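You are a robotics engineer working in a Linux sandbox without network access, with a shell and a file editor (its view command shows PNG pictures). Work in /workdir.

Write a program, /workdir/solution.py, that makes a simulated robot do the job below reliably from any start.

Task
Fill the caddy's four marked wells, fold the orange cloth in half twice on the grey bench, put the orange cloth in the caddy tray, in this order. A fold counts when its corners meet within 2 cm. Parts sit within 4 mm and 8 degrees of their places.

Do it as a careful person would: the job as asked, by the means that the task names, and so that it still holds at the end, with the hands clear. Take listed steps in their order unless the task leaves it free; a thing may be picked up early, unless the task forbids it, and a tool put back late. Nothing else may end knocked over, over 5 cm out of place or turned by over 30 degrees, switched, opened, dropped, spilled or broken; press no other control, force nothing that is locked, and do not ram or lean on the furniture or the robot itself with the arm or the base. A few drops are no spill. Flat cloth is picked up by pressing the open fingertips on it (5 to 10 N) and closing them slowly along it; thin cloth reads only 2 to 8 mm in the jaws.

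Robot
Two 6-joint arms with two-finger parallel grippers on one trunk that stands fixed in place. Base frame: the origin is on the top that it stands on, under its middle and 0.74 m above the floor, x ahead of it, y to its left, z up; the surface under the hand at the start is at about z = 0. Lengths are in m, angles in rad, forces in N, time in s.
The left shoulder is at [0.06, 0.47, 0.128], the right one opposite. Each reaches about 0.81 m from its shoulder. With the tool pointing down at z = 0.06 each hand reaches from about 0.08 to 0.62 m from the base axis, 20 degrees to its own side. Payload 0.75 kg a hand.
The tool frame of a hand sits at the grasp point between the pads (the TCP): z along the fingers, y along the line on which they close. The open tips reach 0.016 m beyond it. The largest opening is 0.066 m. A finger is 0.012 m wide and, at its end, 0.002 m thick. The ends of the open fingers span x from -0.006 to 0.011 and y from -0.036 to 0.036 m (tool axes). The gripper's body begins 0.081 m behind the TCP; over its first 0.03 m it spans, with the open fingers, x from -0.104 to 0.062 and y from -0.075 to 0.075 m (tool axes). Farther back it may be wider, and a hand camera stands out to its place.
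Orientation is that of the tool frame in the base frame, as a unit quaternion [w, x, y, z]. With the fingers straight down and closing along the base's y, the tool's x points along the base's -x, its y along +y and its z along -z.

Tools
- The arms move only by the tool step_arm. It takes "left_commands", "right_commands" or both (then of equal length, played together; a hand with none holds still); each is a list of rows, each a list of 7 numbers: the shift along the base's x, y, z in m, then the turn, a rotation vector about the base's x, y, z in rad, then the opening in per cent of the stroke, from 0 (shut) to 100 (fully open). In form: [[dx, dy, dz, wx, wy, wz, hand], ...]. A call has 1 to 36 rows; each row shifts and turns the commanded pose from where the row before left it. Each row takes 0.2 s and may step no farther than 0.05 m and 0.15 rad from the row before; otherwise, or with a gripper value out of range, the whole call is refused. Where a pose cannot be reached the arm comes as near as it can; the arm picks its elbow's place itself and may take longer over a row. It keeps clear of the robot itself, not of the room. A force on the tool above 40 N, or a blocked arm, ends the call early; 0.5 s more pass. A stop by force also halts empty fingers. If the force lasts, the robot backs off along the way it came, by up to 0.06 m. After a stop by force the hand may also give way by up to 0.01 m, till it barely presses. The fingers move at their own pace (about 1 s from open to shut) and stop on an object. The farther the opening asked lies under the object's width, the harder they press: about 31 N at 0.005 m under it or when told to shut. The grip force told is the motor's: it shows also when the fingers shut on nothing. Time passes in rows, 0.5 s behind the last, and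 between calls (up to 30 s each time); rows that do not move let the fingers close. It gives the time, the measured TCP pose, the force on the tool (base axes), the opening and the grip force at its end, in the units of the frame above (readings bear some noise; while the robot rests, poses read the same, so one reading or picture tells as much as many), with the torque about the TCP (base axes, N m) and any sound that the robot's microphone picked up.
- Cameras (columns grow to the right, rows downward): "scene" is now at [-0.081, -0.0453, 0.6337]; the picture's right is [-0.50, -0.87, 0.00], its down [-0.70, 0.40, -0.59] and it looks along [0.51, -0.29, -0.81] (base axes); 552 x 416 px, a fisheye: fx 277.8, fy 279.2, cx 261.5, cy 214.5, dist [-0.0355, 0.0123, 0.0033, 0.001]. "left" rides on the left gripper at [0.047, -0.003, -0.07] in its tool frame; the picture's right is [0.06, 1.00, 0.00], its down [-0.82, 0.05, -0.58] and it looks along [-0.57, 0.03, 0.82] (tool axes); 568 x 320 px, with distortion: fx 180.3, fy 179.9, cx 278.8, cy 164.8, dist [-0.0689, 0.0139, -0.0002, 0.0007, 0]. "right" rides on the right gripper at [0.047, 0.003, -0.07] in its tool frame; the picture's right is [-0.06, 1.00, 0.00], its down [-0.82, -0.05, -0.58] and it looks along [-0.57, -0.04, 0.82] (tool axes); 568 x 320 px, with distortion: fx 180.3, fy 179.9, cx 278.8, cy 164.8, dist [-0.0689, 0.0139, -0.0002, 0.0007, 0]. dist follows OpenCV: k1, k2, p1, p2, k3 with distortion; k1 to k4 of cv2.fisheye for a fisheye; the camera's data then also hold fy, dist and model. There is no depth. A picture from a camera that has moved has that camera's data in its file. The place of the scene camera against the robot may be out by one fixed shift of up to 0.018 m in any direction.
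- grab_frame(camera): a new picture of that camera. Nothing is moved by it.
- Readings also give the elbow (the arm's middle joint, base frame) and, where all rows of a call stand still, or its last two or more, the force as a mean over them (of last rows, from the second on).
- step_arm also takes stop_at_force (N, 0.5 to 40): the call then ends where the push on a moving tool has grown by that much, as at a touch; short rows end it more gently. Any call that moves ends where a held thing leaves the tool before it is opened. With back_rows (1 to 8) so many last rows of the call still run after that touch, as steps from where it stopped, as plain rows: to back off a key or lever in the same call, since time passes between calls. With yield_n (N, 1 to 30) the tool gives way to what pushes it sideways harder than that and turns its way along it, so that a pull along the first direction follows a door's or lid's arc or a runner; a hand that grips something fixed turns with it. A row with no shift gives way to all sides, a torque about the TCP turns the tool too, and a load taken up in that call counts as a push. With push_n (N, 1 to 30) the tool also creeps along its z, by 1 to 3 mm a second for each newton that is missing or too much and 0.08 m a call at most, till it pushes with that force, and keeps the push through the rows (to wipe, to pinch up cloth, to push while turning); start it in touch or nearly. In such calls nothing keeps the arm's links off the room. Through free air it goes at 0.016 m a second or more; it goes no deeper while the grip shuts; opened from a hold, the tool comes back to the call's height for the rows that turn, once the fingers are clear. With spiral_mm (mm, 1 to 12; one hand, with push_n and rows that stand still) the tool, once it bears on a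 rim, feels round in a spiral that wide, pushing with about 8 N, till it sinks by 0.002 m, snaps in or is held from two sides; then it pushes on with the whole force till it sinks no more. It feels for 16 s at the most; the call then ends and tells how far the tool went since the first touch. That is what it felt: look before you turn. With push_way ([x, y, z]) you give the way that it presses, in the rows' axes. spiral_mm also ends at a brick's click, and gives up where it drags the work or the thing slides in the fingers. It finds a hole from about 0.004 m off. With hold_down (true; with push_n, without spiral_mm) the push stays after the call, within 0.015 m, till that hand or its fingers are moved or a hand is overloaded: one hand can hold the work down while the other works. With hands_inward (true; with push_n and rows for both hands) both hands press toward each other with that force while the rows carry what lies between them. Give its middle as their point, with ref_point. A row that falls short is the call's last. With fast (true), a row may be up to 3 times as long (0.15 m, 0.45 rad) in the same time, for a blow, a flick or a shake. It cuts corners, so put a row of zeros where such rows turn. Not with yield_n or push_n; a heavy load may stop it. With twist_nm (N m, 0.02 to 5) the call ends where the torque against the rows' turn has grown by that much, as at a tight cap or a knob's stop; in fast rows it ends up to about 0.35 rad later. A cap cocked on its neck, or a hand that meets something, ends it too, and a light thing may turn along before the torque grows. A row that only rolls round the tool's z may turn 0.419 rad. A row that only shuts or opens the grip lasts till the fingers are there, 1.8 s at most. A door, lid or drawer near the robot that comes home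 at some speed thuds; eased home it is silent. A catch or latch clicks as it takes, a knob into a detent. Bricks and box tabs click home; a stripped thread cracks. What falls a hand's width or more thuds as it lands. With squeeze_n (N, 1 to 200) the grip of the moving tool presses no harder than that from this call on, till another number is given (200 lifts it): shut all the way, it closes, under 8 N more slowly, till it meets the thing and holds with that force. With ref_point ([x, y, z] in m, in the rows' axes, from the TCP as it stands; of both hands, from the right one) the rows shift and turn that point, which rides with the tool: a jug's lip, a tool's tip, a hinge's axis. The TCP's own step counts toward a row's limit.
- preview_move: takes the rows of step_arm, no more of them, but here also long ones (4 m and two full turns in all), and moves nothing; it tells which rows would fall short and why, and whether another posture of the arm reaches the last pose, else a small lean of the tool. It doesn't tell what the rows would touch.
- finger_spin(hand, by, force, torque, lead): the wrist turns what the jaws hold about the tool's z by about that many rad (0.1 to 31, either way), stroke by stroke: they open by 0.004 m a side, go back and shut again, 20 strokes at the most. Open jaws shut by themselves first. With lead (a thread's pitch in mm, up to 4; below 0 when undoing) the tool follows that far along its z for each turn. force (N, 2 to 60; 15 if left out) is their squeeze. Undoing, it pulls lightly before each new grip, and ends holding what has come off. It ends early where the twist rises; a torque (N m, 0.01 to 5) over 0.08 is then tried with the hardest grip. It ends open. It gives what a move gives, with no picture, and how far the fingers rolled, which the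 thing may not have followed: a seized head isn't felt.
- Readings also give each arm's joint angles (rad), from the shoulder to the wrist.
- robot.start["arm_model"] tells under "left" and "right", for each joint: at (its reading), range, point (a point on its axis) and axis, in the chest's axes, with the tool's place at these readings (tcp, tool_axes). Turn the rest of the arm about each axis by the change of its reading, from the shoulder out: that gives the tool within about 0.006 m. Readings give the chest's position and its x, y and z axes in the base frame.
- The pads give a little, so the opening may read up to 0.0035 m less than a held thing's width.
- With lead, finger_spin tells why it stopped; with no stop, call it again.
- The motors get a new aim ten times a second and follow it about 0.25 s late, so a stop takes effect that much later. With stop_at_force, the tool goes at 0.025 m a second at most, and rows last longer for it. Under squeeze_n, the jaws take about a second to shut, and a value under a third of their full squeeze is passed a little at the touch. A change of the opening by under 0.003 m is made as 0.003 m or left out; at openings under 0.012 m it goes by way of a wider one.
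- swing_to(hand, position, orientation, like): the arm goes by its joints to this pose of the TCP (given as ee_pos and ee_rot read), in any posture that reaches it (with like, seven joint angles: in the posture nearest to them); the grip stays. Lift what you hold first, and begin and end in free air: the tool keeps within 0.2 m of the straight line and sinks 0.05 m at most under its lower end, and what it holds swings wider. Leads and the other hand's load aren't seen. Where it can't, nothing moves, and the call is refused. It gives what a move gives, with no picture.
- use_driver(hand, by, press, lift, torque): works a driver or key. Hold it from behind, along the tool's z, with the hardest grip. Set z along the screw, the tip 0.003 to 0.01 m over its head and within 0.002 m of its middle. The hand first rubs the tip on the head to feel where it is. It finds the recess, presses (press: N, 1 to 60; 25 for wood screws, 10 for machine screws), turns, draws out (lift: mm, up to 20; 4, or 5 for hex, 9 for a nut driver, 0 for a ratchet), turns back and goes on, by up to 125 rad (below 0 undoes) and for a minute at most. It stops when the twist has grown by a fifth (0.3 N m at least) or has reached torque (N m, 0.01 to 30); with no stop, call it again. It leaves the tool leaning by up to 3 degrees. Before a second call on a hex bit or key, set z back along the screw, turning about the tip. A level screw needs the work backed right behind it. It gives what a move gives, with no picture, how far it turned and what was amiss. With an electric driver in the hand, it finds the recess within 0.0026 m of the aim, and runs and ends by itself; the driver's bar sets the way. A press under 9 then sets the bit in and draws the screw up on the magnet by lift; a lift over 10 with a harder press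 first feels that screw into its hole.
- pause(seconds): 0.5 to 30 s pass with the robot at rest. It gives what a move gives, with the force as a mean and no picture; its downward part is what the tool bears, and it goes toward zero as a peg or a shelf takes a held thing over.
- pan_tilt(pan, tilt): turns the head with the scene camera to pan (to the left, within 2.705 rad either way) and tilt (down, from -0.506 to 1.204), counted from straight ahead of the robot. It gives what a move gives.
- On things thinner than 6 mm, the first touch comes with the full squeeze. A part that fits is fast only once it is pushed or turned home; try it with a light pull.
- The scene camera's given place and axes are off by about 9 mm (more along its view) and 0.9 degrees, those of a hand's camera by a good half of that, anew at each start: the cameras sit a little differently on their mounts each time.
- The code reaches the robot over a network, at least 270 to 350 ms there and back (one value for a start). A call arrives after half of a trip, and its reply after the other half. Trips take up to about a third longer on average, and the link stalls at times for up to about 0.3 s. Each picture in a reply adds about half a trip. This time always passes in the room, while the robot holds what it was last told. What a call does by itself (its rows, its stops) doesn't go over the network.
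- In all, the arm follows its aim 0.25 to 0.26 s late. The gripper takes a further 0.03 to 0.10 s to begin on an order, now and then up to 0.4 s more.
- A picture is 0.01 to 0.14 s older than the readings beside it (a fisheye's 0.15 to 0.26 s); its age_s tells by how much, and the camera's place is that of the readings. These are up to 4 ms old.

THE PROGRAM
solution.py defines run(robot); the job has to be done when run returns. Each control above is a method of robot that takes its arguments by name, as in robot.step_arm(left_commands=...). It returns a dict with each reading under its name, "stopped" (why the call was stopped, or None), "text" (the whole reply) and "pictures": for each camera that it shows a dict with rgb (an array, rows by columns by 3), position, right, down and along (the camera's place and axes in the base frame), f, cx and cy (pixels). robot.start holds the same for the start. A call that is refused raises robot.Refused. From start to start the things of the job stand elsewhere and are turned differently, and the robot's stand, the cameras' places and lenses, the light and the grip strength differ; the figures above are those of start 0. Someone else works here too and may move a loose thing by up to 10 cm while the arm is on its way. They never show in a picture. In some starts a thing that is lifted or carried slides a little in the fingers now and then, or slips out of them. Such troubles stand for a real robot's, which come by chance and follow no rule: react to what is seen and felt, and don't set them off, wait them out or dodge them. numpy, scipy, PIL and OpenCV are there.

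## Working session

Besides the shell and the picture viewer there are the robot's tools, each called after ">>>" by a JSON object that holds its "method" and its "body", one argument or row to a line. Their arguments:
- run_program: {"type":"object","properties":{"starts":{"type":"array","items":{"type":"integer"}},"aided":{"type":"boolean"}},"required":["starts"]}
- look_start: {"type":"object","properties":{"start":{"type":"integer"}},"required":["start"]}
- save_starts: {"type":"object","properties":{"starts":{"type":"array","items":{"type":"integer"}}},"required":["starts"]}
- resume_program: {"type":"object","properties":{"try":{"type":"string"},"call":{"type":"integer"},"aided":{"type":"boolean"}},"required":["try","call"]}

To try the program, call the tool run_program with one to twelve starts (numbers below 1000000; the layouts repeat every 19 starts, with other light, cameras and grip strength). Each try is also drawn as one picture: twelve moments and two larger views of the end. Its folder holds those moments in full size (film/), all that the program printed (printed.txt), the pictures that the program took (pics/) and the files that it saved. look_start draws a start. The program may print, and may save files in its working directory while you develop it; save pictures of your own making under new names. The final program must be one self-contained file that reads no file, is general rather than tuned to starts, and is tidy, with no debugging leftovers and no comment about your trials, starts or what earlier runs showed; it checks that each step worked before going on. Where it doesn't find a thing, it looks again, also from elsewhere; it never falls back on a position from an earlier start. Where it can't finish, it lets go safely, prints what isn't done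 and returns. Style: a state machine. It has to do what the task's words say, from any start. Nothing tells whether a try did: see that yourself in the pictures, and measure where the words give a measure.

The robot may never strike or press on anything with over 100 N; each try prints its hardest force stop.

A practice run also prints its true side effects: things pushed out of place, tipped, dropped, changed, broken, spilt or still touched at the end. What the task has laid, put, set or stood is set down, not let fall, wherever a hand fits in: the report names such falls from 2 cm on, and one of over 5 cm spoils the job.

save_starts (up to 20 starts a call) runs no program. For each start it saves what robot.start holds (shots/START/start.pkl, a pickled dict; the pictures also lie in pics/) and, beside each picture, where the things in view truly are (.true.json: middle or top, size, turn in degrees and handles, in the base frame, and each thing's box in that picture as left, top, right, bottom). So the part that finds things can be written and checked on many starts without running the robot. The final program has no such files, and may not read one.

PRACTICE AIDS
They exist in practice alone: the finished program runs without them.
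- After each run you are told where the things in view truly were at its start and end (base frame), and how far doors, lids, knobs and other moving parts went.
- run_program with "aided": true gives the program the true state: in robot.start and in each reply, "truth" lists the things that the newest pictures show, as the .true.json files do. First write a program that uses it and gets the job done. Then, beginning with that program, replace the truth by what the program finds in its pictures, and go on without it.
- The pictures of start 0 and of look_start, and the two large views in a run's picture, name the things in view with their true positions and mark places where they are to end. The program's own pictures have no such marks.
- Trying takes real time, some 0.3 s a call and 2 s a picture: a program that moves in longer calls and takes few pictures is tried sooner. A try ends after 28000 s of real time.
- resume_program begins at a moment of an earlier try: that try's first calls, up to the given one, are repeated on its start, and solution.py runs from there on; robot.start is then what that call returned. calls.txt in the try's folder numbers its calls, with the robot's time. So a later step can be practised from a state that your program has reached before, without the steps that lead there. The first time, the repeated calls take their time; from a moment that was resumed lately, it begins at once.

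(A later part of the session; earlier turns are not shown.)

```bash
cd /workdir; sed -n 1,420p dev/p9_fold.py
```

```text
# ---------------------------------------------------------------- the cloth's part of the job

AHEAD, LEFT = way(0.0), way(np.pi / 2)
NEAR, MIDDLE, FAR = 0.15, 0.365, 0.62       # along the lane in which the cloth is worked
# Ways of the fingertips that hold the cloth, as distance from the lane's middle toward the robot and height:
# to hang it up, to lay its lower half down, and to lay all of it down.
HANG = ((0.175, 0.31), (0.175, 0.29))
TRAIL = ((0.175, 0.27), (0.115, 0.24), (0.025, 0.215), (-0.075, 0.125), (-0.115, 0.11), (-0.075, 0.105))
SPREAD = ((-0.175, 0.31), (-0.175, 0.27), (-0.075, 0.22), (0.06, 0.07))
STOW = ((-0.12, 0.065), (-0.02, 0.075), (0.05, 0.05), (0.05, 0.014))     # the same from the tray's middle
CLOSING = np.linspace(JAWS, 0.0, 9)[1:]     # the openings of a pinch, row by row
CLOTH_TRIES = 24
LAYER = 0.001                               # the cloth's thickness under a fingertip

FLIP = ((0.03, 0.055), (0.0, 0.095), (0.07, 0.105))     # the same from the pinch, to raise half of the strip
# The last of the way, with the fingers' pitch; its slope sets where the crease forms.
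LANDING = ((-0.06, 0.065, 0.15), (-0.025, 0.035, 0.3), (0.0, 0.016, PITCH))
GATHER = 0.004                              # how far a pinch draws a corner in
UNROLL = 0.023                              # how far a pinched edge unrolls from the fingertips
ASIDE = (-0.001, 0.003)                     # how far to the left of its place the top layer of each fold is held
VEER = 0.1                                  # how far the strip's stiff spine turns it as it is raised
PIN = 0.12                                  # with the jaws that slanted, only the inner fingertip presses on the cloth
CRIMP = 0.021                               # how far the jaws close to turn a curled edge down
SPINE_BITE = 0.04                           # the width of the folded cloth that is gathered to carry it

Hold = namedtuple("Hold", "origin along span")      # both hands hold an edge across a track
Lead = namedtuple("Lead", "edge goal facing depth")     # to bring the edge of a folded cloth to a goal, facing a way


class Job(Wells):

    def __init__(self, robot):
        super().__init__(robot)
        self.tilts = {hand: [] for hand in HANDS}
        self.drift = np.zeros(3)        # where the hands find the cloth against where the scene camera has it
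        self.lane = None
        self.outline = self.plans = self.lead = self.hold = self.insets = self.targets = None
        self.way_back = None            # the state that lays the held cloth down again after a setback
        self.creases = []               # for each fold made, the way that its crease faces
        self.drags = []                 # from where to where corners have been dragged since the cloth was lifted

    # ------------------------------------------------------------ seeing the cloth

    def see_cloth(self):
        """Takes the cloth's outline from the scene camera, and finds the strip of bench that has most room for it."""
        view = self.overview()
        self.map_clutter(view, but_cloth=True)
        view.free = ~np.any([part.cover(view, pose, 0.01) for part, pose in self.parts.items()], 0)
        view.origin = view.origin + self.drift
        self.outline = Outline(view, np.array([0.36, 0.12, 0.0]), 0.36, 0.002)
        show(self.outline, self.outline.corners(), name="s")  #D
        self.clutter[:, :2] += self.drift[:2]
        self.correct_caddy()
        obstacles = self.obstacles()
        beside = obstacles[(obstacles[:, 0] > 0.15) & (obstacles[:, 0] < 0.54)]
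        ys = np.arange(0.0, 0.17, 0.005)
        room = (np.abs(beside[:, 1] - ys[:, None]) - beside[:, 2]).min(1)
        self.lane = ys[np.argmax(np.minimum(room, 0.2) - 0.01 * ys)]
        log("lane", self.lane, room.max(), self.drift)  #D

    def see_corner(self, hand, corner, reach):
        """The corner as a hand's camera shows it, within reach of where it was expected."""
        outline = Outline(self.arms.look(hand), corner.tip, 0.11, 0.001)
        found = outline.corners(0.035) if corner.score > VAGUE else [
            corner._replace(tip=point) for point in outline.points[outline.seen]]
        found = [c for c in found if np.linalg.norm(c.tip - corner.tip) < reach and c.inward @ corner.inward > 0.7]
        show(outline, found[:3], [corner.tip], "h")  #D
        if not found:
            raise Setback("the cloth's corner is not where it was")
        return max(found, key=lambda c: c.score - np.linalg.norm(c.tip - corner.tip) / reach)

    def sight(self, plans):
        """Looks at each hand's corner from two heights. How the corner seems to shift tells how the hand truly leans."""
        arms, sighted = self.arms, {}
        self.reach_for({hand: (pinch_at(plan)[0] + 0.1 * plan.axes[:, 2] / plan.axes[2, 2], plan.axes)
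                        for hand, plan in plans.items()}, STROKE)
        far = {hand: plan._replace(corner=self.see_corner(hand, plan.corner, 0.05)) for hand, plan in plans.items()}
        heights = {hand: arms.pose[hand][0][2] for hand in plans}
        arms.move({hand: [(pinch_at(plan)[0] + 0.025 * UP, plan.axes)] for hand, plan in far.items()}, 0.025, 1.0)
        for hand, (cost, before, axes) in far.items():
            corner = self.see_corner(hand, before, 0.02)
            slope = (before.tip - corner.tip) / (heights[hand] - arms.pose[hand][0][2])
            across = axes[:, 1] @ turn(outward(hand, corner.tip) * UP)
            if min(before.score, corner.score) > 0.4 and np.linalg.norm(slope) < 0.15:
                self.tilts[hand].append((across, slope @ axes[:, 1]))
            tilt = self.tilt(hand, corner.tip, axes)
            log("corner", hand, round(before.score, 2), round(corner.score, 2), corner.tip, "off", (1000 * (corner.tip - plans[hand].corner.tip)).round(), "vis %.1f used %.1f" % (np.degrees(slope @ axes[:, 1]), np.degrees(tilt @ axes[:, 1])), "true", near_truth(corner.tip))  #D
            corner = corner._replace(tip=corner.tip - 0.025 * tilt)
            sighted[hand] = Pinch(cost, corner, turn(np.cross(tilt, UP)) @ axes)
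        self.drift += 0.5 * np.mean([sighted[hand].corner.tip - plans[hand].corner.tip for hand in plans], 0)
        return sighted

    def tilt(self, hand, point, axes):
        """How a hand truly leans along the line of its jaws, from its sightings; later ones count more."""
        rows = np.array([np.r_[across[:2], slope] for across, slope in self.tilts[hand]]).reshape(-1, 3)
        rows = np.vstack([rows * 0.7 ** np.arange(len(rows))[::-1, None], 0.15 * np.eye(2, 3)])
        across = axes[:, 1] @ turn(outward(hand, point) * UP)
        return np.linalg.lstsq(rows[:, :2], rows[:, 2], rcond=None)[0] @ across[:2] * axes[:, 1]

    def see_targets(self, reach):
        """Finds the corners of the lower half anew by their edges; tells whether those in full view are square."""
        along, offsets, square = self.aim_fold().along, [], True
        across = left_of(along)
        for hand, side in zip(HANDS, (1, -1)):
            target = self.targets[hand]
            outline = Outline(self.arms.look(hand), target, 0.11, 0.001)
            offsets.append([outline.beyond(target, along, side * across, reach),
                            side * outline.beyond(target, side * across, along, reach)])
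            tip = target + offsets[-1] @ np.array([along, across])
            scores = [corner.score for corner in outline.corners(0.035) if np.linalg.norm(corner.tip - tip) < 0.03]
            square &= np.isnan(tip).any() or max(scores, default=0.0) > 0.3
            show(outline, outline.corners(0.035), [target, np.nan_to_num(tip)], "h"); log("EDGES", hand, (1000 * np.array(offsets[-1])).round(), np.round(scores, 2))  #D
        offsets = np.nan_to_num(np.where(np.isnan(offsets), offsets[::-1], offsets))
        self.targets = {hand: self.targets[hand] + offset @ [along, across] for hand, offset in zip(HANDS, offsets)}
        log("LOWER", int(square), [(c, near_truth(c)) for c in self.targets.values()])  #D
        return square

    # ------------------------------------------------------------ handling the cloth

    def reach_for(self, goals, opening):
        """Takes each hand, its jaws that far open, to a pose over whatever stands between."""
        paths = {}
        for hand, goal in goals.items():
            self.arms.opening[hand] = opening
            poses = route(hand, self.arms.pose[hand], goal, hand_points(STROKE), self.obstacles())
            paths[hand] = poses + poses[-1:] * (4 - len(poses))
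        self.arms.move(paths, 0.045)

    def slide(self, paths, force):
        """Presses the fingertips on the cloth at each path's first pose and draws it along through the others."""
        arms = self.arms
        arms.move({hand: [(poses[0][0] + 0.009 * UP, poses[0][1])] for hand, poses in paths.items()}, 0.02, 1.0)
        arms.touch(paths, force)
        arms.move({hand: [(level(point, arms.aim[hand][0][2]), axes) for point, axes in poses[1:]]
                   for hand, poses in paths.items()}, 0.015, 0.0, push_n=force, push_way=[0, 0, -1])
        arms.aim.update({hand: arms.pose[hand] for hand in paths})
        arms.shift({hand: 0.08 * UP for hand in paths}, 0.03)

    def open_out(self, outs, opening):
        """Opens fingers that rest on the cloth. The inner fingertip stays and pins all layers, the outer one moves out."""
        arms, turns = self.arms, {}
        T("pressed"); log("  tips", [arms.point(h, TIP) for h in HANDS], [round(arms.pose[h][1][2, 1] * np.sign(arms.pose[h][1][:, 1] @ o), 3) for h, o in outs.items()])  #D
        ramp = np.r_[0.0, 0.0, np.linspace(0.012, opening, 8)]
        for hand, out in outs.items():
            jaws = arms.pose[hand][1][:, 1]
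            lack = np.clip(PIN - jaws[2] * np.sign(jaws @ out), -0.1, 0.1)
            turns[hand] = np.outer(np.arange(len(ramp)) == 0, lack * np.cross(out, UP))
        arms.press({hand: np.maximum(ramp, arms.opening[hand]) for hand in outs}, 5, turns=turns,
                   shifts={hand: np.outer(np.diff(ramp, prepend=0.0) / 2, out) for hand, out in outs.items()})
        T("opened"); log("  tips", [arms.point(h, TIP) for h in HANDS], [round(arms.pose[h][1][2, 1] * np.sign(arms.pose[h][1][:, 1] @ o), 3) for h, o in outs.items()])  #D

    def iron(self, hold):
        """Strokes the kinks that the pinches have left out over the cloth's edge, and presses that edge flat."""
        arms, (middle, out, span), twice = self.arms, hold, len(self.creases) == 2
        back, wider = (0.027, 0.016) if twice else (0.022, 0.02)
        poses = abreast(middle - back * out, out, span + wider, -PIN)
        arms.opening.update({hand: 0.004 for hand in HANDS})
        arms.move({hand: [(tcp + height * UP, axes) for height in (0.05, 0.05, 0.05, 0.012)]
                   for hand, (tcp, axes) in poses.items()}, 0.02, 1.0)
        arms.touch(HANDS, 5)
        self.open_out({hand: out for hand in HANDS}, 0.046 if twice else 0.048)
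        arms.press({hand: [arms.opening[hand]] * 4 for hand in HANDS}, 5,
                   turns={hand: np.outer([1, 1, 0, 0], (0.06 if twice else 0.11) * np.cross(UP, out)) for hand in HANDS})
        T("tamped"); log("  tips", [arms.point(h, TIP) for h in HANDS])  #D
        if twice:
            arms.shift({"right": 0.06 * UP}, 0.03)
            self.crimp("left", out)
        arms.shift({hand: 0.06 * UP for hand in HANDS[:2 - twice]}, 0.03)
        T("ironed"); [snap(arms.look(h), "w") for h in HANDS if V.get("snap")]  #D

    def crimp(self, hand, out):
        """Bends the cloth between the open fingertips into a ridge, which turns its curled edge down."""
        arms = self.arms
        arms.level_jaws([hand], 6)
        T("levelled"); log("  tips", [arms.point(h, TIP) for h in HANDS])  #D
        ramp = np.linspace(arms.opening[hand], arms.opening[hand] - CRIMP, 5)[1:]
        arms.press({hand: ramp}, 6, shifts={hand: np.tile(-CRIMP / 8 * out, (4, 1))})
        T("crimped"); log("  tips", [arms.point(h, TIP) for h in HANDS], arms.gap(hand)); snap(arms.look(hand), "w")  #D

    def pinch(self, poses, sweeps, layers):
        """Gathers an edge of so many layers. The inner fingertip pins it, and the outer one sweeps in along the bench."""
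        arms = self.arms
        goals = {hand: tcp + 0.007 * UP for hand, (tcp, _) in poses.items()}
        arms.opening.update({hand: JAWS for hand in poses})
        arms.move({hand: [(goals[hand], axes)] for hand, (_, axes) in poses.items()}, 0.01, 1.0)
        arms.settle(goals, np.zeros(3), np.array([0.003, 0.003, 0.006]))
        arms.touch(poses, 7)
        arms.level_jaws(poses, 7)
        for hand in poses: log("touch", hand, (1000 * (arms.pose[hand][0] - poses[hand][0]) @ poses[hand][1]).round(1))  #D
        dips = np.diff(LAYER * layers / np.maximum(np.r_[JAWS, CLOSING - 0.008], 0.014))
        for _ in range(4):
            rest = CLOSING < max(0.004, min(map(arms.gap, poses)) - 0.003)
            try:
                arms.press({hand: CLOSING[rest] for hand in poses}, 7,
                           shifts={hand: JAWS / 2 / len(CLOSING) * sweep for hand, sweep in sweeps.items()},
                           turns={hand: np.outer(dips[rest], np.cross(sweep, UP)) for hand, sweep in sweeps.items()})
                break
            except Setback:
                pass
        arms.grip({hand: 0.0 for hand in poses}, 2)
        for hand in poses: log("closed", hand, (1000 * (arms.pose[hand][0] - poses[hand][0]) @ poses[hand][1]).round(1), arms.gap(hand))  #D

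    def pinch_edge(self, layers):
        """Pinches both ends of the planned edge and peels it off the bench; gives the pinches and their spots."""
        arms, plans = self.arms, self.sight(self.plans)
        T("before")  #D
        self.pinch({hand: pinch_at(plan) for hand, plan in plans.items()},
                   {hand: sweep_of(plan) for hand, plan in plans.items()}, layers)
        spots = {hand: level(arms.point(hand, TIP)) for hand in HANDS}
        self.insets = {hand: (spots[hand] - plan.corner.tip) @ facing(plan.axes) - GATHER for hand, plan in plans.items()}
        arms.shift({hand: 0.035 * UP + 0.02 * sweep_of(plan) for hand, plan in plans.items()}, 0.015)
        T("peeled"); log("PINCH", round(1000 * np.linalg.norm(spots["left"] - spots["right"])), self.insets, [round(p.corner.score, 2) for p in plans.values()])  #D
        try:
            self.check_hold(HANDS)
        except Setback:
            arms.shift({hand: -0.016 * UP - 0.03 * sweep_of(plan) for hand, plan in plans.items()}, 0.01)
            self.let_go({hand: -sweep_of(plan) for hand, plan in plans.items()})
            raise
        return plans, spots["left"], spots["right"]

    def check_hold(self, hands):
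        for hand in hands: log("HOLD", hand, self.arms.gap(hand), self.arms.squeeze(hand), near_truth(self.arms.point(hand, TIP)))  #D
        if not all(self.arms.gap(hand) > 0.0006 and self.arms.squeeze(hand) > 2.5 for hand in hands):
            raise Setback("the cloth is not in the fingers")

    def check_bare(self, corner):
        """Looks whether a layer has stayed behind where the strip's open corner lay."""
        view, along = self.arms.look("left"), self.hold.along
        snap(view, "w")  #D
        spots = view.project([corner.tip + a * along + b * np.cross(along, UP)
                              for a, b in product(np.linspace(0.0, 0.035, 8), np.linspace(0.0, 0.05, 9))])
        log("BARE", view.holds(view.mask("orange") & view.free, spots).mean(), view.holds(view.free, spots).mean())  #D
        if view.holds(view.mask("orange") & view.free, spots).mean() > 0.1:
            raise Setback("a layer of the cloth has stayed behind")

    def carry_edge(self, hold, stations, step, **options):
        """Takes the edge that both hands hold along a track, through stations of distance, height and any pitch."""
        origin, along, span = hold
        poses = [abreast(origin + distance * along + height * UP, along, span, *pitch) for distance, height, *pitch in stations]
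        self.arms.move({hand: [pose[hand] for pose in poses] for hand in HANDS}, step, **options)

    def let_go(self, outs):
        """Opens each pinch and draws the fingers back; the outer one unrolls the cloth's edge as it goes."""
        arms, self.way_back = self.arms, None
        jaws = {hand: arms.aim[hand][1][:, 1] * np.sign(arms.aim[hand][1][:, 1] @ out) for hand, out in outs.items()}
        arms.work_jaws({hand: [0.012, 0.024, 0.036] for hand in outs},
                       {hand: np.tile(-0.002 * jaws[hand], (3, 1)) for hand in outs})
        T("parted")  #D
        arms.shift({hand: 0.05 * np.cross(jaws[hand], np.cross(UP, out)) for hand, out in outs.items()}, 0.02)
        T("free"); [snap(self.arms.look(h), "w") for h in HANDS if V.get("snap")]  #D

    def lay_edge(self, hold, stations):
        """Brings the held edge down to a track's origin through these stations, lets it go and lays it flat."""
        arms = self.arms
        try:
            self.carry_edge(hold, stations, 0.01, trust=1.0)
        except Setback:
            self.carry_edge(hold, stations[-1:], 0.01, trust=1.0)
        with suppress(Setback):
            goals = {hand: tcp + axes @ TIP for hand, (tcp, axes) in arms.aim.items()}
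            arms.settle(goals, TIP, np.array([0.003, 0.003, 0.004]), 2)
        T("down"); log("  tips", [self.arms.point(h, TIP) for h in HANDS], [self.arms.gap(h) for h in HANDS])  #D
        self.let_go({hand: hold.along for hand in HANDS})
        self.iron(hold)

    # ------------------------------------------------------------ deciding what the cloth needs

    def survey_cloth(self):
        self.tries["cloth"] += 1
        self.see_cloth()
        log("AREA", round(self.outline.area / SIDE ** 2, 2), len(self.creases), [(round(s.flaw), round(1000 * s.span)) for s in self.outline.sides()], [(round(float(e.flaw), 1), round(np.degrees(bearing(e.out)))) for e in self.outline.hems(9)[:2]]); T("survey")  #D
        while self.creases and not self.outline.is_folded(len(self.creases)):
            log("UNDONE")  #D
            self.creases.pop()
        if self.tries["cloth"] > CLOTH_TRIES or self.tries["setback"] >= SETBACKS:
            return None
        return (self.judge_open, self.judge_strip, self.judge_square)[len(self.creases)]

    def judge_open(self):
        """A cloth that shows a whole side is taken up by it. Any other is dragged, or lifted by a part of a side."""
        dragged = len(self.drags) >= (1 if self.tries["lift"] else 3)
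        for edge in self.outline.hems() + (self.outline.stretches()[:3] if dragged else []):
            self.plans = pinch_pair(edge, self.obstacles())
            if self.plans:
                log("PAIR", round(edge.flaw, 1), round(1000 * edge.span), round(np.degrees(bearing(edge.out))), [(round(p.cost, 1), round(np.degrees(bearing(facing(p.axes)))), round(np.degrees(lean_of(p.axes)))) for p in self.plans.values()])  #D
                return self.lift_cloth
        return self.drag_cloth

    def judge_strip(self):
        """The strip is folded away from the robot, with the first crease on the right."""
        end = max(self.outline.sides(), key=lambda side: side.out @ np.cross(self.creases[0], UP))
        along, obstacles = -end.out, self.obstacles()
        goals = np.array([[0.21, self.lane + y, 0.0] for y in np.arange(-0.04, 0.06, 0.01)])
        costs = np.minimum([flip_cost(goal, AHEAD, obstacles) for goal in goals], 15)
        self.lead = Lead(end, goals[gaussian_filter1d(costs, 1.5, mode="nearest").argmin()], -AHEAD, SIDE)
        log("ENDCOST", flip_cost(end.middle, along, obstacles), end.middle, along, self.lead.goal, costs.min())  #D
        ready = along[0] > 0.95 and flip_cost(end.middle, along, obstacles) < costs.min() + 5
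        return self.lift_strip if ready else self.turn_strip

    def judge_square(self):
        """The folded cloth is brought up beside the tray, with its spine, the first crease, ahead."""
        edge = max(self.outline.sides(), key=lambda side: side.out @ self.creases[0])
        pull = way(self.caddy.yaw) * -np.sign(self.caddy.axes[1, 0])
        self.lead = Lead(edge, level(self.caddy.at(Caddy.TRAY)) - 0.17 * pull, pull, SIDE / 2)
        ready = edge.out @ pull > 0.95 and np.linalg.norm(edge.middle - self.lead.goal) < 0.04
        return self.take_square if ready else self.turn_square

    # ------------------------------------------------------------ opening the cloth

    def drag_cloth(self):
        """Drags a corner along the bench to an end of the lane, which draws the cloth open."""
        arms, hand, middle, options = self.arms, "left", self.outline.middle, []
        ends = [corner.tip for hem in self.outline.hems() for corner in (hem.left, hem.right)]
        for corner, far in product(self.outline.corners(), (False, True)):
            goal = np.array([FAR, self.lane, 0.0] if far else [NEAR, min(self.lane, 0.06), 0.0])
            gain = np.linalg.norm(goal - middle) - np.linalg.norm(corner.tip - middle)
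            out = unit(corner.tip - middle) @ unit(goal - middle)
            useful = not self.drags if far else any(np.allclose(corner.tip, end) for end in ends)
            repeats = sum(np.linalg.norm(np.r_[corner.tip, goal] - drag) < 0.05 for drag in self.drags)
            cost = 2 * (1 - out) ** 2 - 5 * corner.score - 50 * min(gain, 0.15) - 4 * useful + 4 * repeats
            cost += 20 * (np.linalg.norm(goal - corner.tip) < (0.18 if far else 0.05))
            options.append((cost, corner, goal))
        _, corner, goal = min(options, key=first)
        self.drags.append(np.r_[corner.tip, goal])
        log("DRAG", round(corner.score, 2), corner.tip, goal)  #D
        plan = Pinch(0.0, corner, tool_axes(outward(hand, corner.tip)))
        with suppress(Setback):
            plan = self.sight({hand: plan})[hand]
        spot = plan.corner.tip + 0.018 * plan.corner.inward - plan.axes @ TIP
        arms.opening[hand] = 0.004
        arms.move({hand: [(spot + 0.05 * UP, plan.axes)]}, 0.02, 1.0, rest=4)
        self.slide({hand: [(spot, plan.axes), (goal, plan.axes)]}, 5)
        return self.survey_cloth

    def lift_cloth(self):
        """Takes the open cloth up by an edge and draws that taut. Only a whole side of a flat cloth will do for the fold."""
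        self.tries["lift"] += 1
        self.drags = []
        plans, left, right = self.pinch_edge(1)
        span, most = np.linalg.norm(left - right), SIDE - sum(self.insets.values()) - 0.008
        score = min(plan.corner.score for plan in plans.values())
        ripples = 0.0 if score <= VAGUE or span < most - 0.06 else 0.03 if score > 0.3 else 0.012
        self.hold = Hold(level([MIDDLE, self.lane]), -AHEAD, min(span + ripples, most))
        self.way_back = self.spread_cloth
        place = (left + right) / 2 + 0.06 * sweep_of(plans["left"])
        self.carry_edge(self.hold, [(np.clip(MIDDLE - place[0], -0.12, 0.12), 0.18)], 0.025)
        whole = ripples and span + ripples > most - 0.004 * self.tries["lift"]
        flat = self.outline.area > (0.95 - 0.04 * self.tries["lift"]) * SIDE ** 2
        return self.lay_half if whole and flat else self.spread_cloth

    def spread_cloth(self):
        """Lays all of the hanging cloth down again."""
        origin, along, span = hold = self.hold
        self.carry_edge(hold, [((self.arms.point("left", TIP) - origin) @ along, 0.2), SPREAD[0]], 0.035, rest=6)
        self.carry_edge(hold, SPREAD[1:], 0.02)
        self.lay_edge(Hold(origin + 0.135 * along, along, span), LANDING[1:])
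        return self.survey_cloth

    # ------------------------------------------------------------ folding

    def guess_targets(self, along, width):
        """Expects the corners of the lower half that far apart, half a side from the fingertips along a direction."""
        middle = level(np.mean([self.arms.point(hand, TIP) for hand in HANDS], 0)) + SIDE / 2 * along
        self.targets = {hand: middle + side * width / 2 * left_of(along) for hand, side in zip(HANDS, (1, -1))}

    def lay_half(self):
        """Lays the hanging cloth's lower half on the bench, and looks whether its corners have come to lie flat."""
        self.carry_edge(self.hold, HANG, 0.035, rest=6)
        self.check_hold(HANDS)
        T("hang")  #D
        self.carry_edge(self.hold, TRAIL, 0.02)
        T("short"); log("  tips", [self.arms.point(h, TIP) for h in HANDS])  #D
        self.check_hold(HANDS)
        self.guess_targets(self.hold.along, SIDE)
        self.see_targets(0.06)
        if self.near_targets(LANDING[0], 0.045) or self.tries["curl"] == 2:
            return self.close_fold
        self.tries["curl"] += 1
        return self.spread_cloth

    def aim_fold(self):
        """The hold at whose origin the fingertips have to let go for the held corners to meet the lower ones.

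        The strip may trail askew from the hands; these then have to arrive as their own mirror image."""
        (origin, along, span), (left, right) = self.hold, self.targets.values()
        if self.creases:
            along = way(np.clip(2 * bearing((left + right) / 2 - origin) - bearing(along), -0.27, 0.27))
        else:
            along = unit(np.cross(right - left, UP))
        across = left_of(along)
        by_left = left - (self.insets["left"] + span / 2) * across
        by_right = right + (self.insets["right"] + span / 2) * across
        middle = by_left if self.creases else (by_left + by_right) / 2
        log("AIM", (1000 * middle).round(), round(np.degrees(bearing(along))))  #D
        return Hold(middle + ASIDE[len(self.creases)] * across - UNROLL * along, along, span)

    def near_targets(self, station, reach):
        """Brings the held edge to a station on its way down, and looks at the lower half again, as it may slide."""
        distance, height, pitch = station
        self.carry_edge(self.aim_fold(), [(distance + 0.004 * len(self.creases), height, pitch)], 0.012, trust=1.0)
        T("high"); log("  tips", [self.arms.point(h, TIP) for h in HANDS])  #D
        self.check_hold(HANDS)
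        return self.see_targets(reach)

    def close_fold(self):
        """Lays the held corners on those of the lower half."""
        self.near_targets(LANDING[1], 0.03)
        hold = self.aim_fold()
        self.creases.append(-hold.along)
        self.lay_edge(hold, LANDING[-1:])
        T("FOLD%d" % len(self.creases)); [snap(self.arms.look(h), "w") for h in HANDS]  #D
        if V.get("stop") == len(self.creases): return None  #D
        return self.survey_cloth

    def lift_strip(self):
        """Takes the strip up by both corners of its near end, with both layers."""
        end = self.lead.edge
        along, poses = -end.out, abreast(end.middle, -end.out, END_SPAN)
        self.plans = {hand: Pinch(0.0, corner, poses[hand][1]) for hand, corner in zip(HANDS, (end.left, end.right))}
        plans, left, right = self.pinch_edge(2)
```

```bash
cd /workdir; sed -n 420,640p dev/p9_fold.py
```

```text
        plans, left, right = self.pinch_edge(2)
        self.hold, self.way_back = Hold((left + right) / 2, along, np.linalg.norm(left - right)), self.lay_strip
        self.carry_edge(self.hold, [(0.035, 0.045)], 0.02)
        T("up")  #D
        self.check_hold(HANDS)
        self.check_bare(plans["left"].corner)
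        return self.raise_strip

    def lay_strip(self):
        """Takes the strip's end back down."""
        origin, along, span = self.hold
        self.lay_edge(Hold(origin - 0.01 * along, -along, span), [(-0.04, 0.05), (0.0, 0.016)])
        return self.survey_cloth

    def raise_strip(self):
        """Draws the strip toward the robot, raises its held half, and looks for its other end."""
        origin, along, span = self.hold
        self.hold = Hold(origin + (NEAR - origin[0]) * along, along, span)
        self.carry_edge(self.hold, FLIP, 0.02)
        T("over"); log("  tips", [self.arms.point(h, TIP) for h in HANDS])  #D
        self.guess_targets(turn(VEER * UP) @ along, SIDE / 2 + 0.005)
        self.see_targets(0.05)
        self.near_targets(LANDING[0], 0.045)
        return self.close_fold

    # ------------------------------------------------------------ moving the folded cloth

    def course(self):
        """The places of the folded cloth's middle and the ways that its leading edge faces, from here to the goal."""
        edge, goal, facing_there, depth = self.lead
        angle, shares = np.clip(wrap(bearing(facing_there) - bearing(edge.out)), -1.9, 1.9), np.linspace(0, 1, 7)
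        begin, end = edge.middle - depth / 2 * edge.out, goal - depth / 2 * facing_there
        log("TURN", round(np.degrees(angle)), begin, end)  #D
        self.creases = [turn(angle * UP) @ crease for crease in self.creases]
        return begin + np.outer(shares ** 1.5, end - begin), np.array([turn(s * angle * UP) @ edge.out for s in shares])

    def press_path(self, hand, spots, outs):
        """The cost and poses of the best way for a hand to press on these spots, its jaws along these directions."""
        obstacles, options = self.obstacles(), []
        for flip, lean in product((np.pi / 2, -np.pi / 2), (0.0, 0.3, -0.3, 0.55, -0.55)):
            poses, costs = [], []
            for spot, out in zip(spots, outs):
                axes = tool_axes(bearing(out) + flip, lean)
                axes = turn(np.cross(self.tilt(hand, spot, axes), UP)) @ axes
                leant = within_reach(hand, spot - axes @ TIP, axes, 0.575)[1]
                poses.append((spot - leant @ TIP, leant))
                costs.append(min(room_cost(hand, *poses[-1], obstacles), 20) + 10 * np.linalg.norm(turn_between(axes, leant)))
            wraps = np.abs(np.diff([spin_of(hand, pose) for pose in poses])).max() > 3
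            options.append((max(costs) + np.mean(costs) + 2 * lean ** 2 + 50 * wraps, poses))
        return min(options, key=first)

    def shove(self, paths, opening, force):
        self.reach_for({hand: (poses[0][0] + 0.06 * UP, poses[0][1]) for hand, poses in paths.items()}, opening)
        self.slide(paths, force)

    def turn_strip(self):
        """Presses on the strip near both ends, and slides and turns it as a whole, keeping it taut."""
        (spots, outs), options = self.course(), []
        ends = np.linspace(0.092, 0.096, len(outs))[:, None] * outs
        for side in (1, -1):
            left, right = self.press_path("left", spots + side * ends, outs), self.press_path("right", spots - side * ends, outs)
            crossed = (side * outs[:, 1]).min() < -0.45 or not all(map(apart, left[1], right[1]))
            options.append((left[0] + right[0] + 50 * crossed, {"left": left[1], "right": right[1]}))
        log("  costs", [round(o[0], 1) for o in options])  #D
        self.shove(min(options, key=first)[1], 0.004, 6)
        return self.survey_cloth

    def turn_square(self):
        """Presses the open fingers on the middle of the folded cloth, and slides and turns it as a whole."""
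        spots, outs = self.course()
        cost, poses, hand = min(((*self.press_path(hand, spots, outs), hand) for hand in HANDS), key=first)
        log("  cost", hand, round(cost, 1))  #D
        self.shove({hand: poses}, STROKE, 8)
        return self.survey_cloth

    def spine_pose(self, point, out):
        """The right hand's pose with the fingertips at a point and the jaws about along a direction, clear of the parts."""
        obstacles, options = self.obstacles(), []
        for skew, lean in product((0.0, 0.2, 0.4), (0.0, 0.15, 0.3, 0.45, 0.6)):
            axes = tool_axes(bearing(out) + np.pi / 2 + skew, lean)
            axes = within_reach("right", point - axes @ TIP, axes, 0.57)[1]
            cost = min(room_cost("right", point - axes @ TIP, axes, obstacles[obstacles[:, 3] > 0.03]), 20)
            options.append((cost + 2 * lean ** 2 + 10 * skew ** 2 + 100 * axes[2, 1] ** 2, axes))
        cost, axes = min(options, key=first)
        log("  spine", round(cost, 1), round(np.degrees(lean_of(axes))), round(np.degrees(axes[2, 1])))  #D
        return point - axes @ TIP, axes

    def take_square(self):
        """Pinches the folded cloth by the middle of its spine. A thick roll in the jaws is the upper half alone."""
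        arms, hand, edge = self.arms, "right", self.lead.edge
        bite = SPINE_BITE + 0.012 * min(self.tries["spine"], 1)
        self.tries["spine"] += 1
        tcp, axes = self.spine_pose(edge.middle, edge.out)
        self.reach_for({hand: (tcp + 0.08 * axes[:, 2] / axes[2, 2], axes)}, STROKE)
        outline = Outline(arms.look(hand), edge.middle, 0.16, 0.001)
        show(outline, outline.corners(), [edge.middle], "h")  #D
        offsets = outline.points[outline.seen] - edge.middle
        spine = offsets[(np.abs(np.cross(edge.out, offsets)[:, 2]) < 0.03) & (np.abs(offsets @ edge.out) < 0.05)]
        if len(spine) < 10:
            raise Setback("the folded cloth is not where it was")
        spot = edge.middle + (np.median(spine @ edge.out) + JAWS / 2 - bite) * edge.out
        axes = turn(np.cross(self.tilt(hand, spot, axes), UP)) @ axes
        T("before")  #D
        self.pinch({hand: (spot - axes @ TIP, axes)}, {hand: -edge.out}, 4)
        arms.shift({hand: 0.03 * UP}, 0.015)
        T("pinched"); snap(arms.look(hand), "w")  #D
        self.check_hold([hand])
        if arms.gap(hand) > 0.0065 and self.tries["spine"] < 3:
            raise Setback("the lower half of the cloth has stayed behind")
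        return self.stow_cloth

    def stow_cloth(self):
        """Draws the cloth over the tray's wall and sets it down beyond the middle, so that its tail comes in too."""
        arms, hand, pull = self.arms, "right", self.lead.facing
        tray = level(self.caddy.at(Caddy.TRAY))
        log("CARRY", tray, pull)  #D
        for distance, height in STOW:
            arms.move({hand: [self.spine_pose(tray + distance * pull + height * UP, pull)]}, 0.012, 1.0)
            T("carry")  #D
        arms.work_jaws({hand: [0.01, 0.018, 0.026]}, {hand: np.tile(0.004 * pull, (3, 1))})
        arms.shift({hand: 0.12 * UP}, 0.03)
        T("STOWED")  #D
        return self.check_tray

    def check_tray(self):
        """From above, a cloth that lies in the tray has the caddy all round it. Any other is slid farther in."""
        arms, hand, tray = self.arms, "right", level(self.caddy.at(Caddy.TRAY))
        self.tries["tray"] += 1
        self.reach_for({hand: (tray + 0.17 * UP - 0.07 * AHEAD, tool_axes(0.0))}, STROKE)
        view = arms.look(hand)
        view.free &= ~np.any([part.cover(view, pose, 0.012) for part, pose in self.parts.items()], 0)
        outline = Outline(view, tray, 0.2, 0.001)
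        snap(view, "w")  #D
        plan = outline.plan
        teal = plan.lay(view, view.mask("teal")) * plan.fill(self.caddy.outline(margin=0.04)) > 0.5
        rim = np.float32(hull(plan.points[teal] if teal.sum() > 2000 else self.caddy.outline()))
        outside = outline.points[[cv2.pointPolygonTest(rim, point[:2], True) < -0.002 for point in outline.points]]
        log("TRAY", len(outside), outline.seen.mean().round(2), round(outline.area / SIDE ** 2, 2), outline.middle - tray, truth("caddy tray"), truth() and truth()["centre"]); T("END")  #D
        self.stowed = len(outside) < 4 and np.linalg.norm(outline.middle - tray) < 0.05
        if np.linalg.norm(outline.middle - tray) > 0.1:
            self.tries["tray"] = 0
            return self.survey_cloth
        if self.stowed or self.tries["tray"] > 3:
            return self.survey
        inward = unit(outline.middle - outside.mean(0)) if len(outside) else unit(tray - outline.middle)
        spots = [outline.middle + distance * inward + 0.006 * UP for distance in (0.01, 0.03)]
        self.shove({hand: [self.spine_pose(spot, self.lead.facing) for spot in spots]}, 0.02, 4)
        return self.check_tray

    # ------------------------------------------------------------ setbacks

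    def free_cloth(self):
        """Lays down whatever of the cloth is still held, and lets go."""
        arms, way_back, self.way_back = self.arms, self.way_back, None
        if way_back:
            return way_back
        shut = [hand for hand in HANDS if arms.opening[hand] == 0]
        if shut:
            arms.move({hand: [(level(arms.pose[hand][0], 0.04), arms.pose[hand][1])] for hand in shut}, 0.02)
            arms.grip({hand: 0.03 for hand in shut}, 3)
        arms.shift({hand: 0.06 * UP for hand in HANDS}, 0.03)
        return self.check_tray if self.tries["tray"] else self.survey_cloth

    def report(self):
        """Prints what is left undone."""
        undone = [f"the {part.name} is not in its well" for part in PARTS if part not in self.seated]
        undone += ["the cloth is not folded twice"] * (len(self.creases) < 2)
        undone += ["the cloth is not in the tray"] * (not self.stowed)
        print("Not done: " + "; ".join(undone) if undone else "Done.")

    def run(self, state=None):
        state = state or self.survey
        began = time.time()  #D
        while state and self.tries["setback"] < SETBACKS + 5:
            if time.time() - began > V.get("cap", 2300) and state == self.survey_cloth: break  #D
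            log("== STATE", state.__name__, self.arms.reply["t"], self.move and self.move.part.name)  #D
            try:
                state = state()
            except (Setback, self.arms.robot.Refused) as setback:
                log("SETBACK", setback)  #D
                self.tries["setback"] += 1
                state = self.free_cloth if self.tries["cloth"] and self.held is None else self.recover
        T("LAST")  #D
        self.report()


def run(robot):
    robot = Spy(robot)  #D
    V["k"] = min(V.get("ks", [(0, 0)]), key=lambda e: np.abs(np.r_[robot.start["left_ee_pos"], robot.start["right_ee_pos"]] - e[0]).sum())[1]  #D
    Job(robot).run()
```

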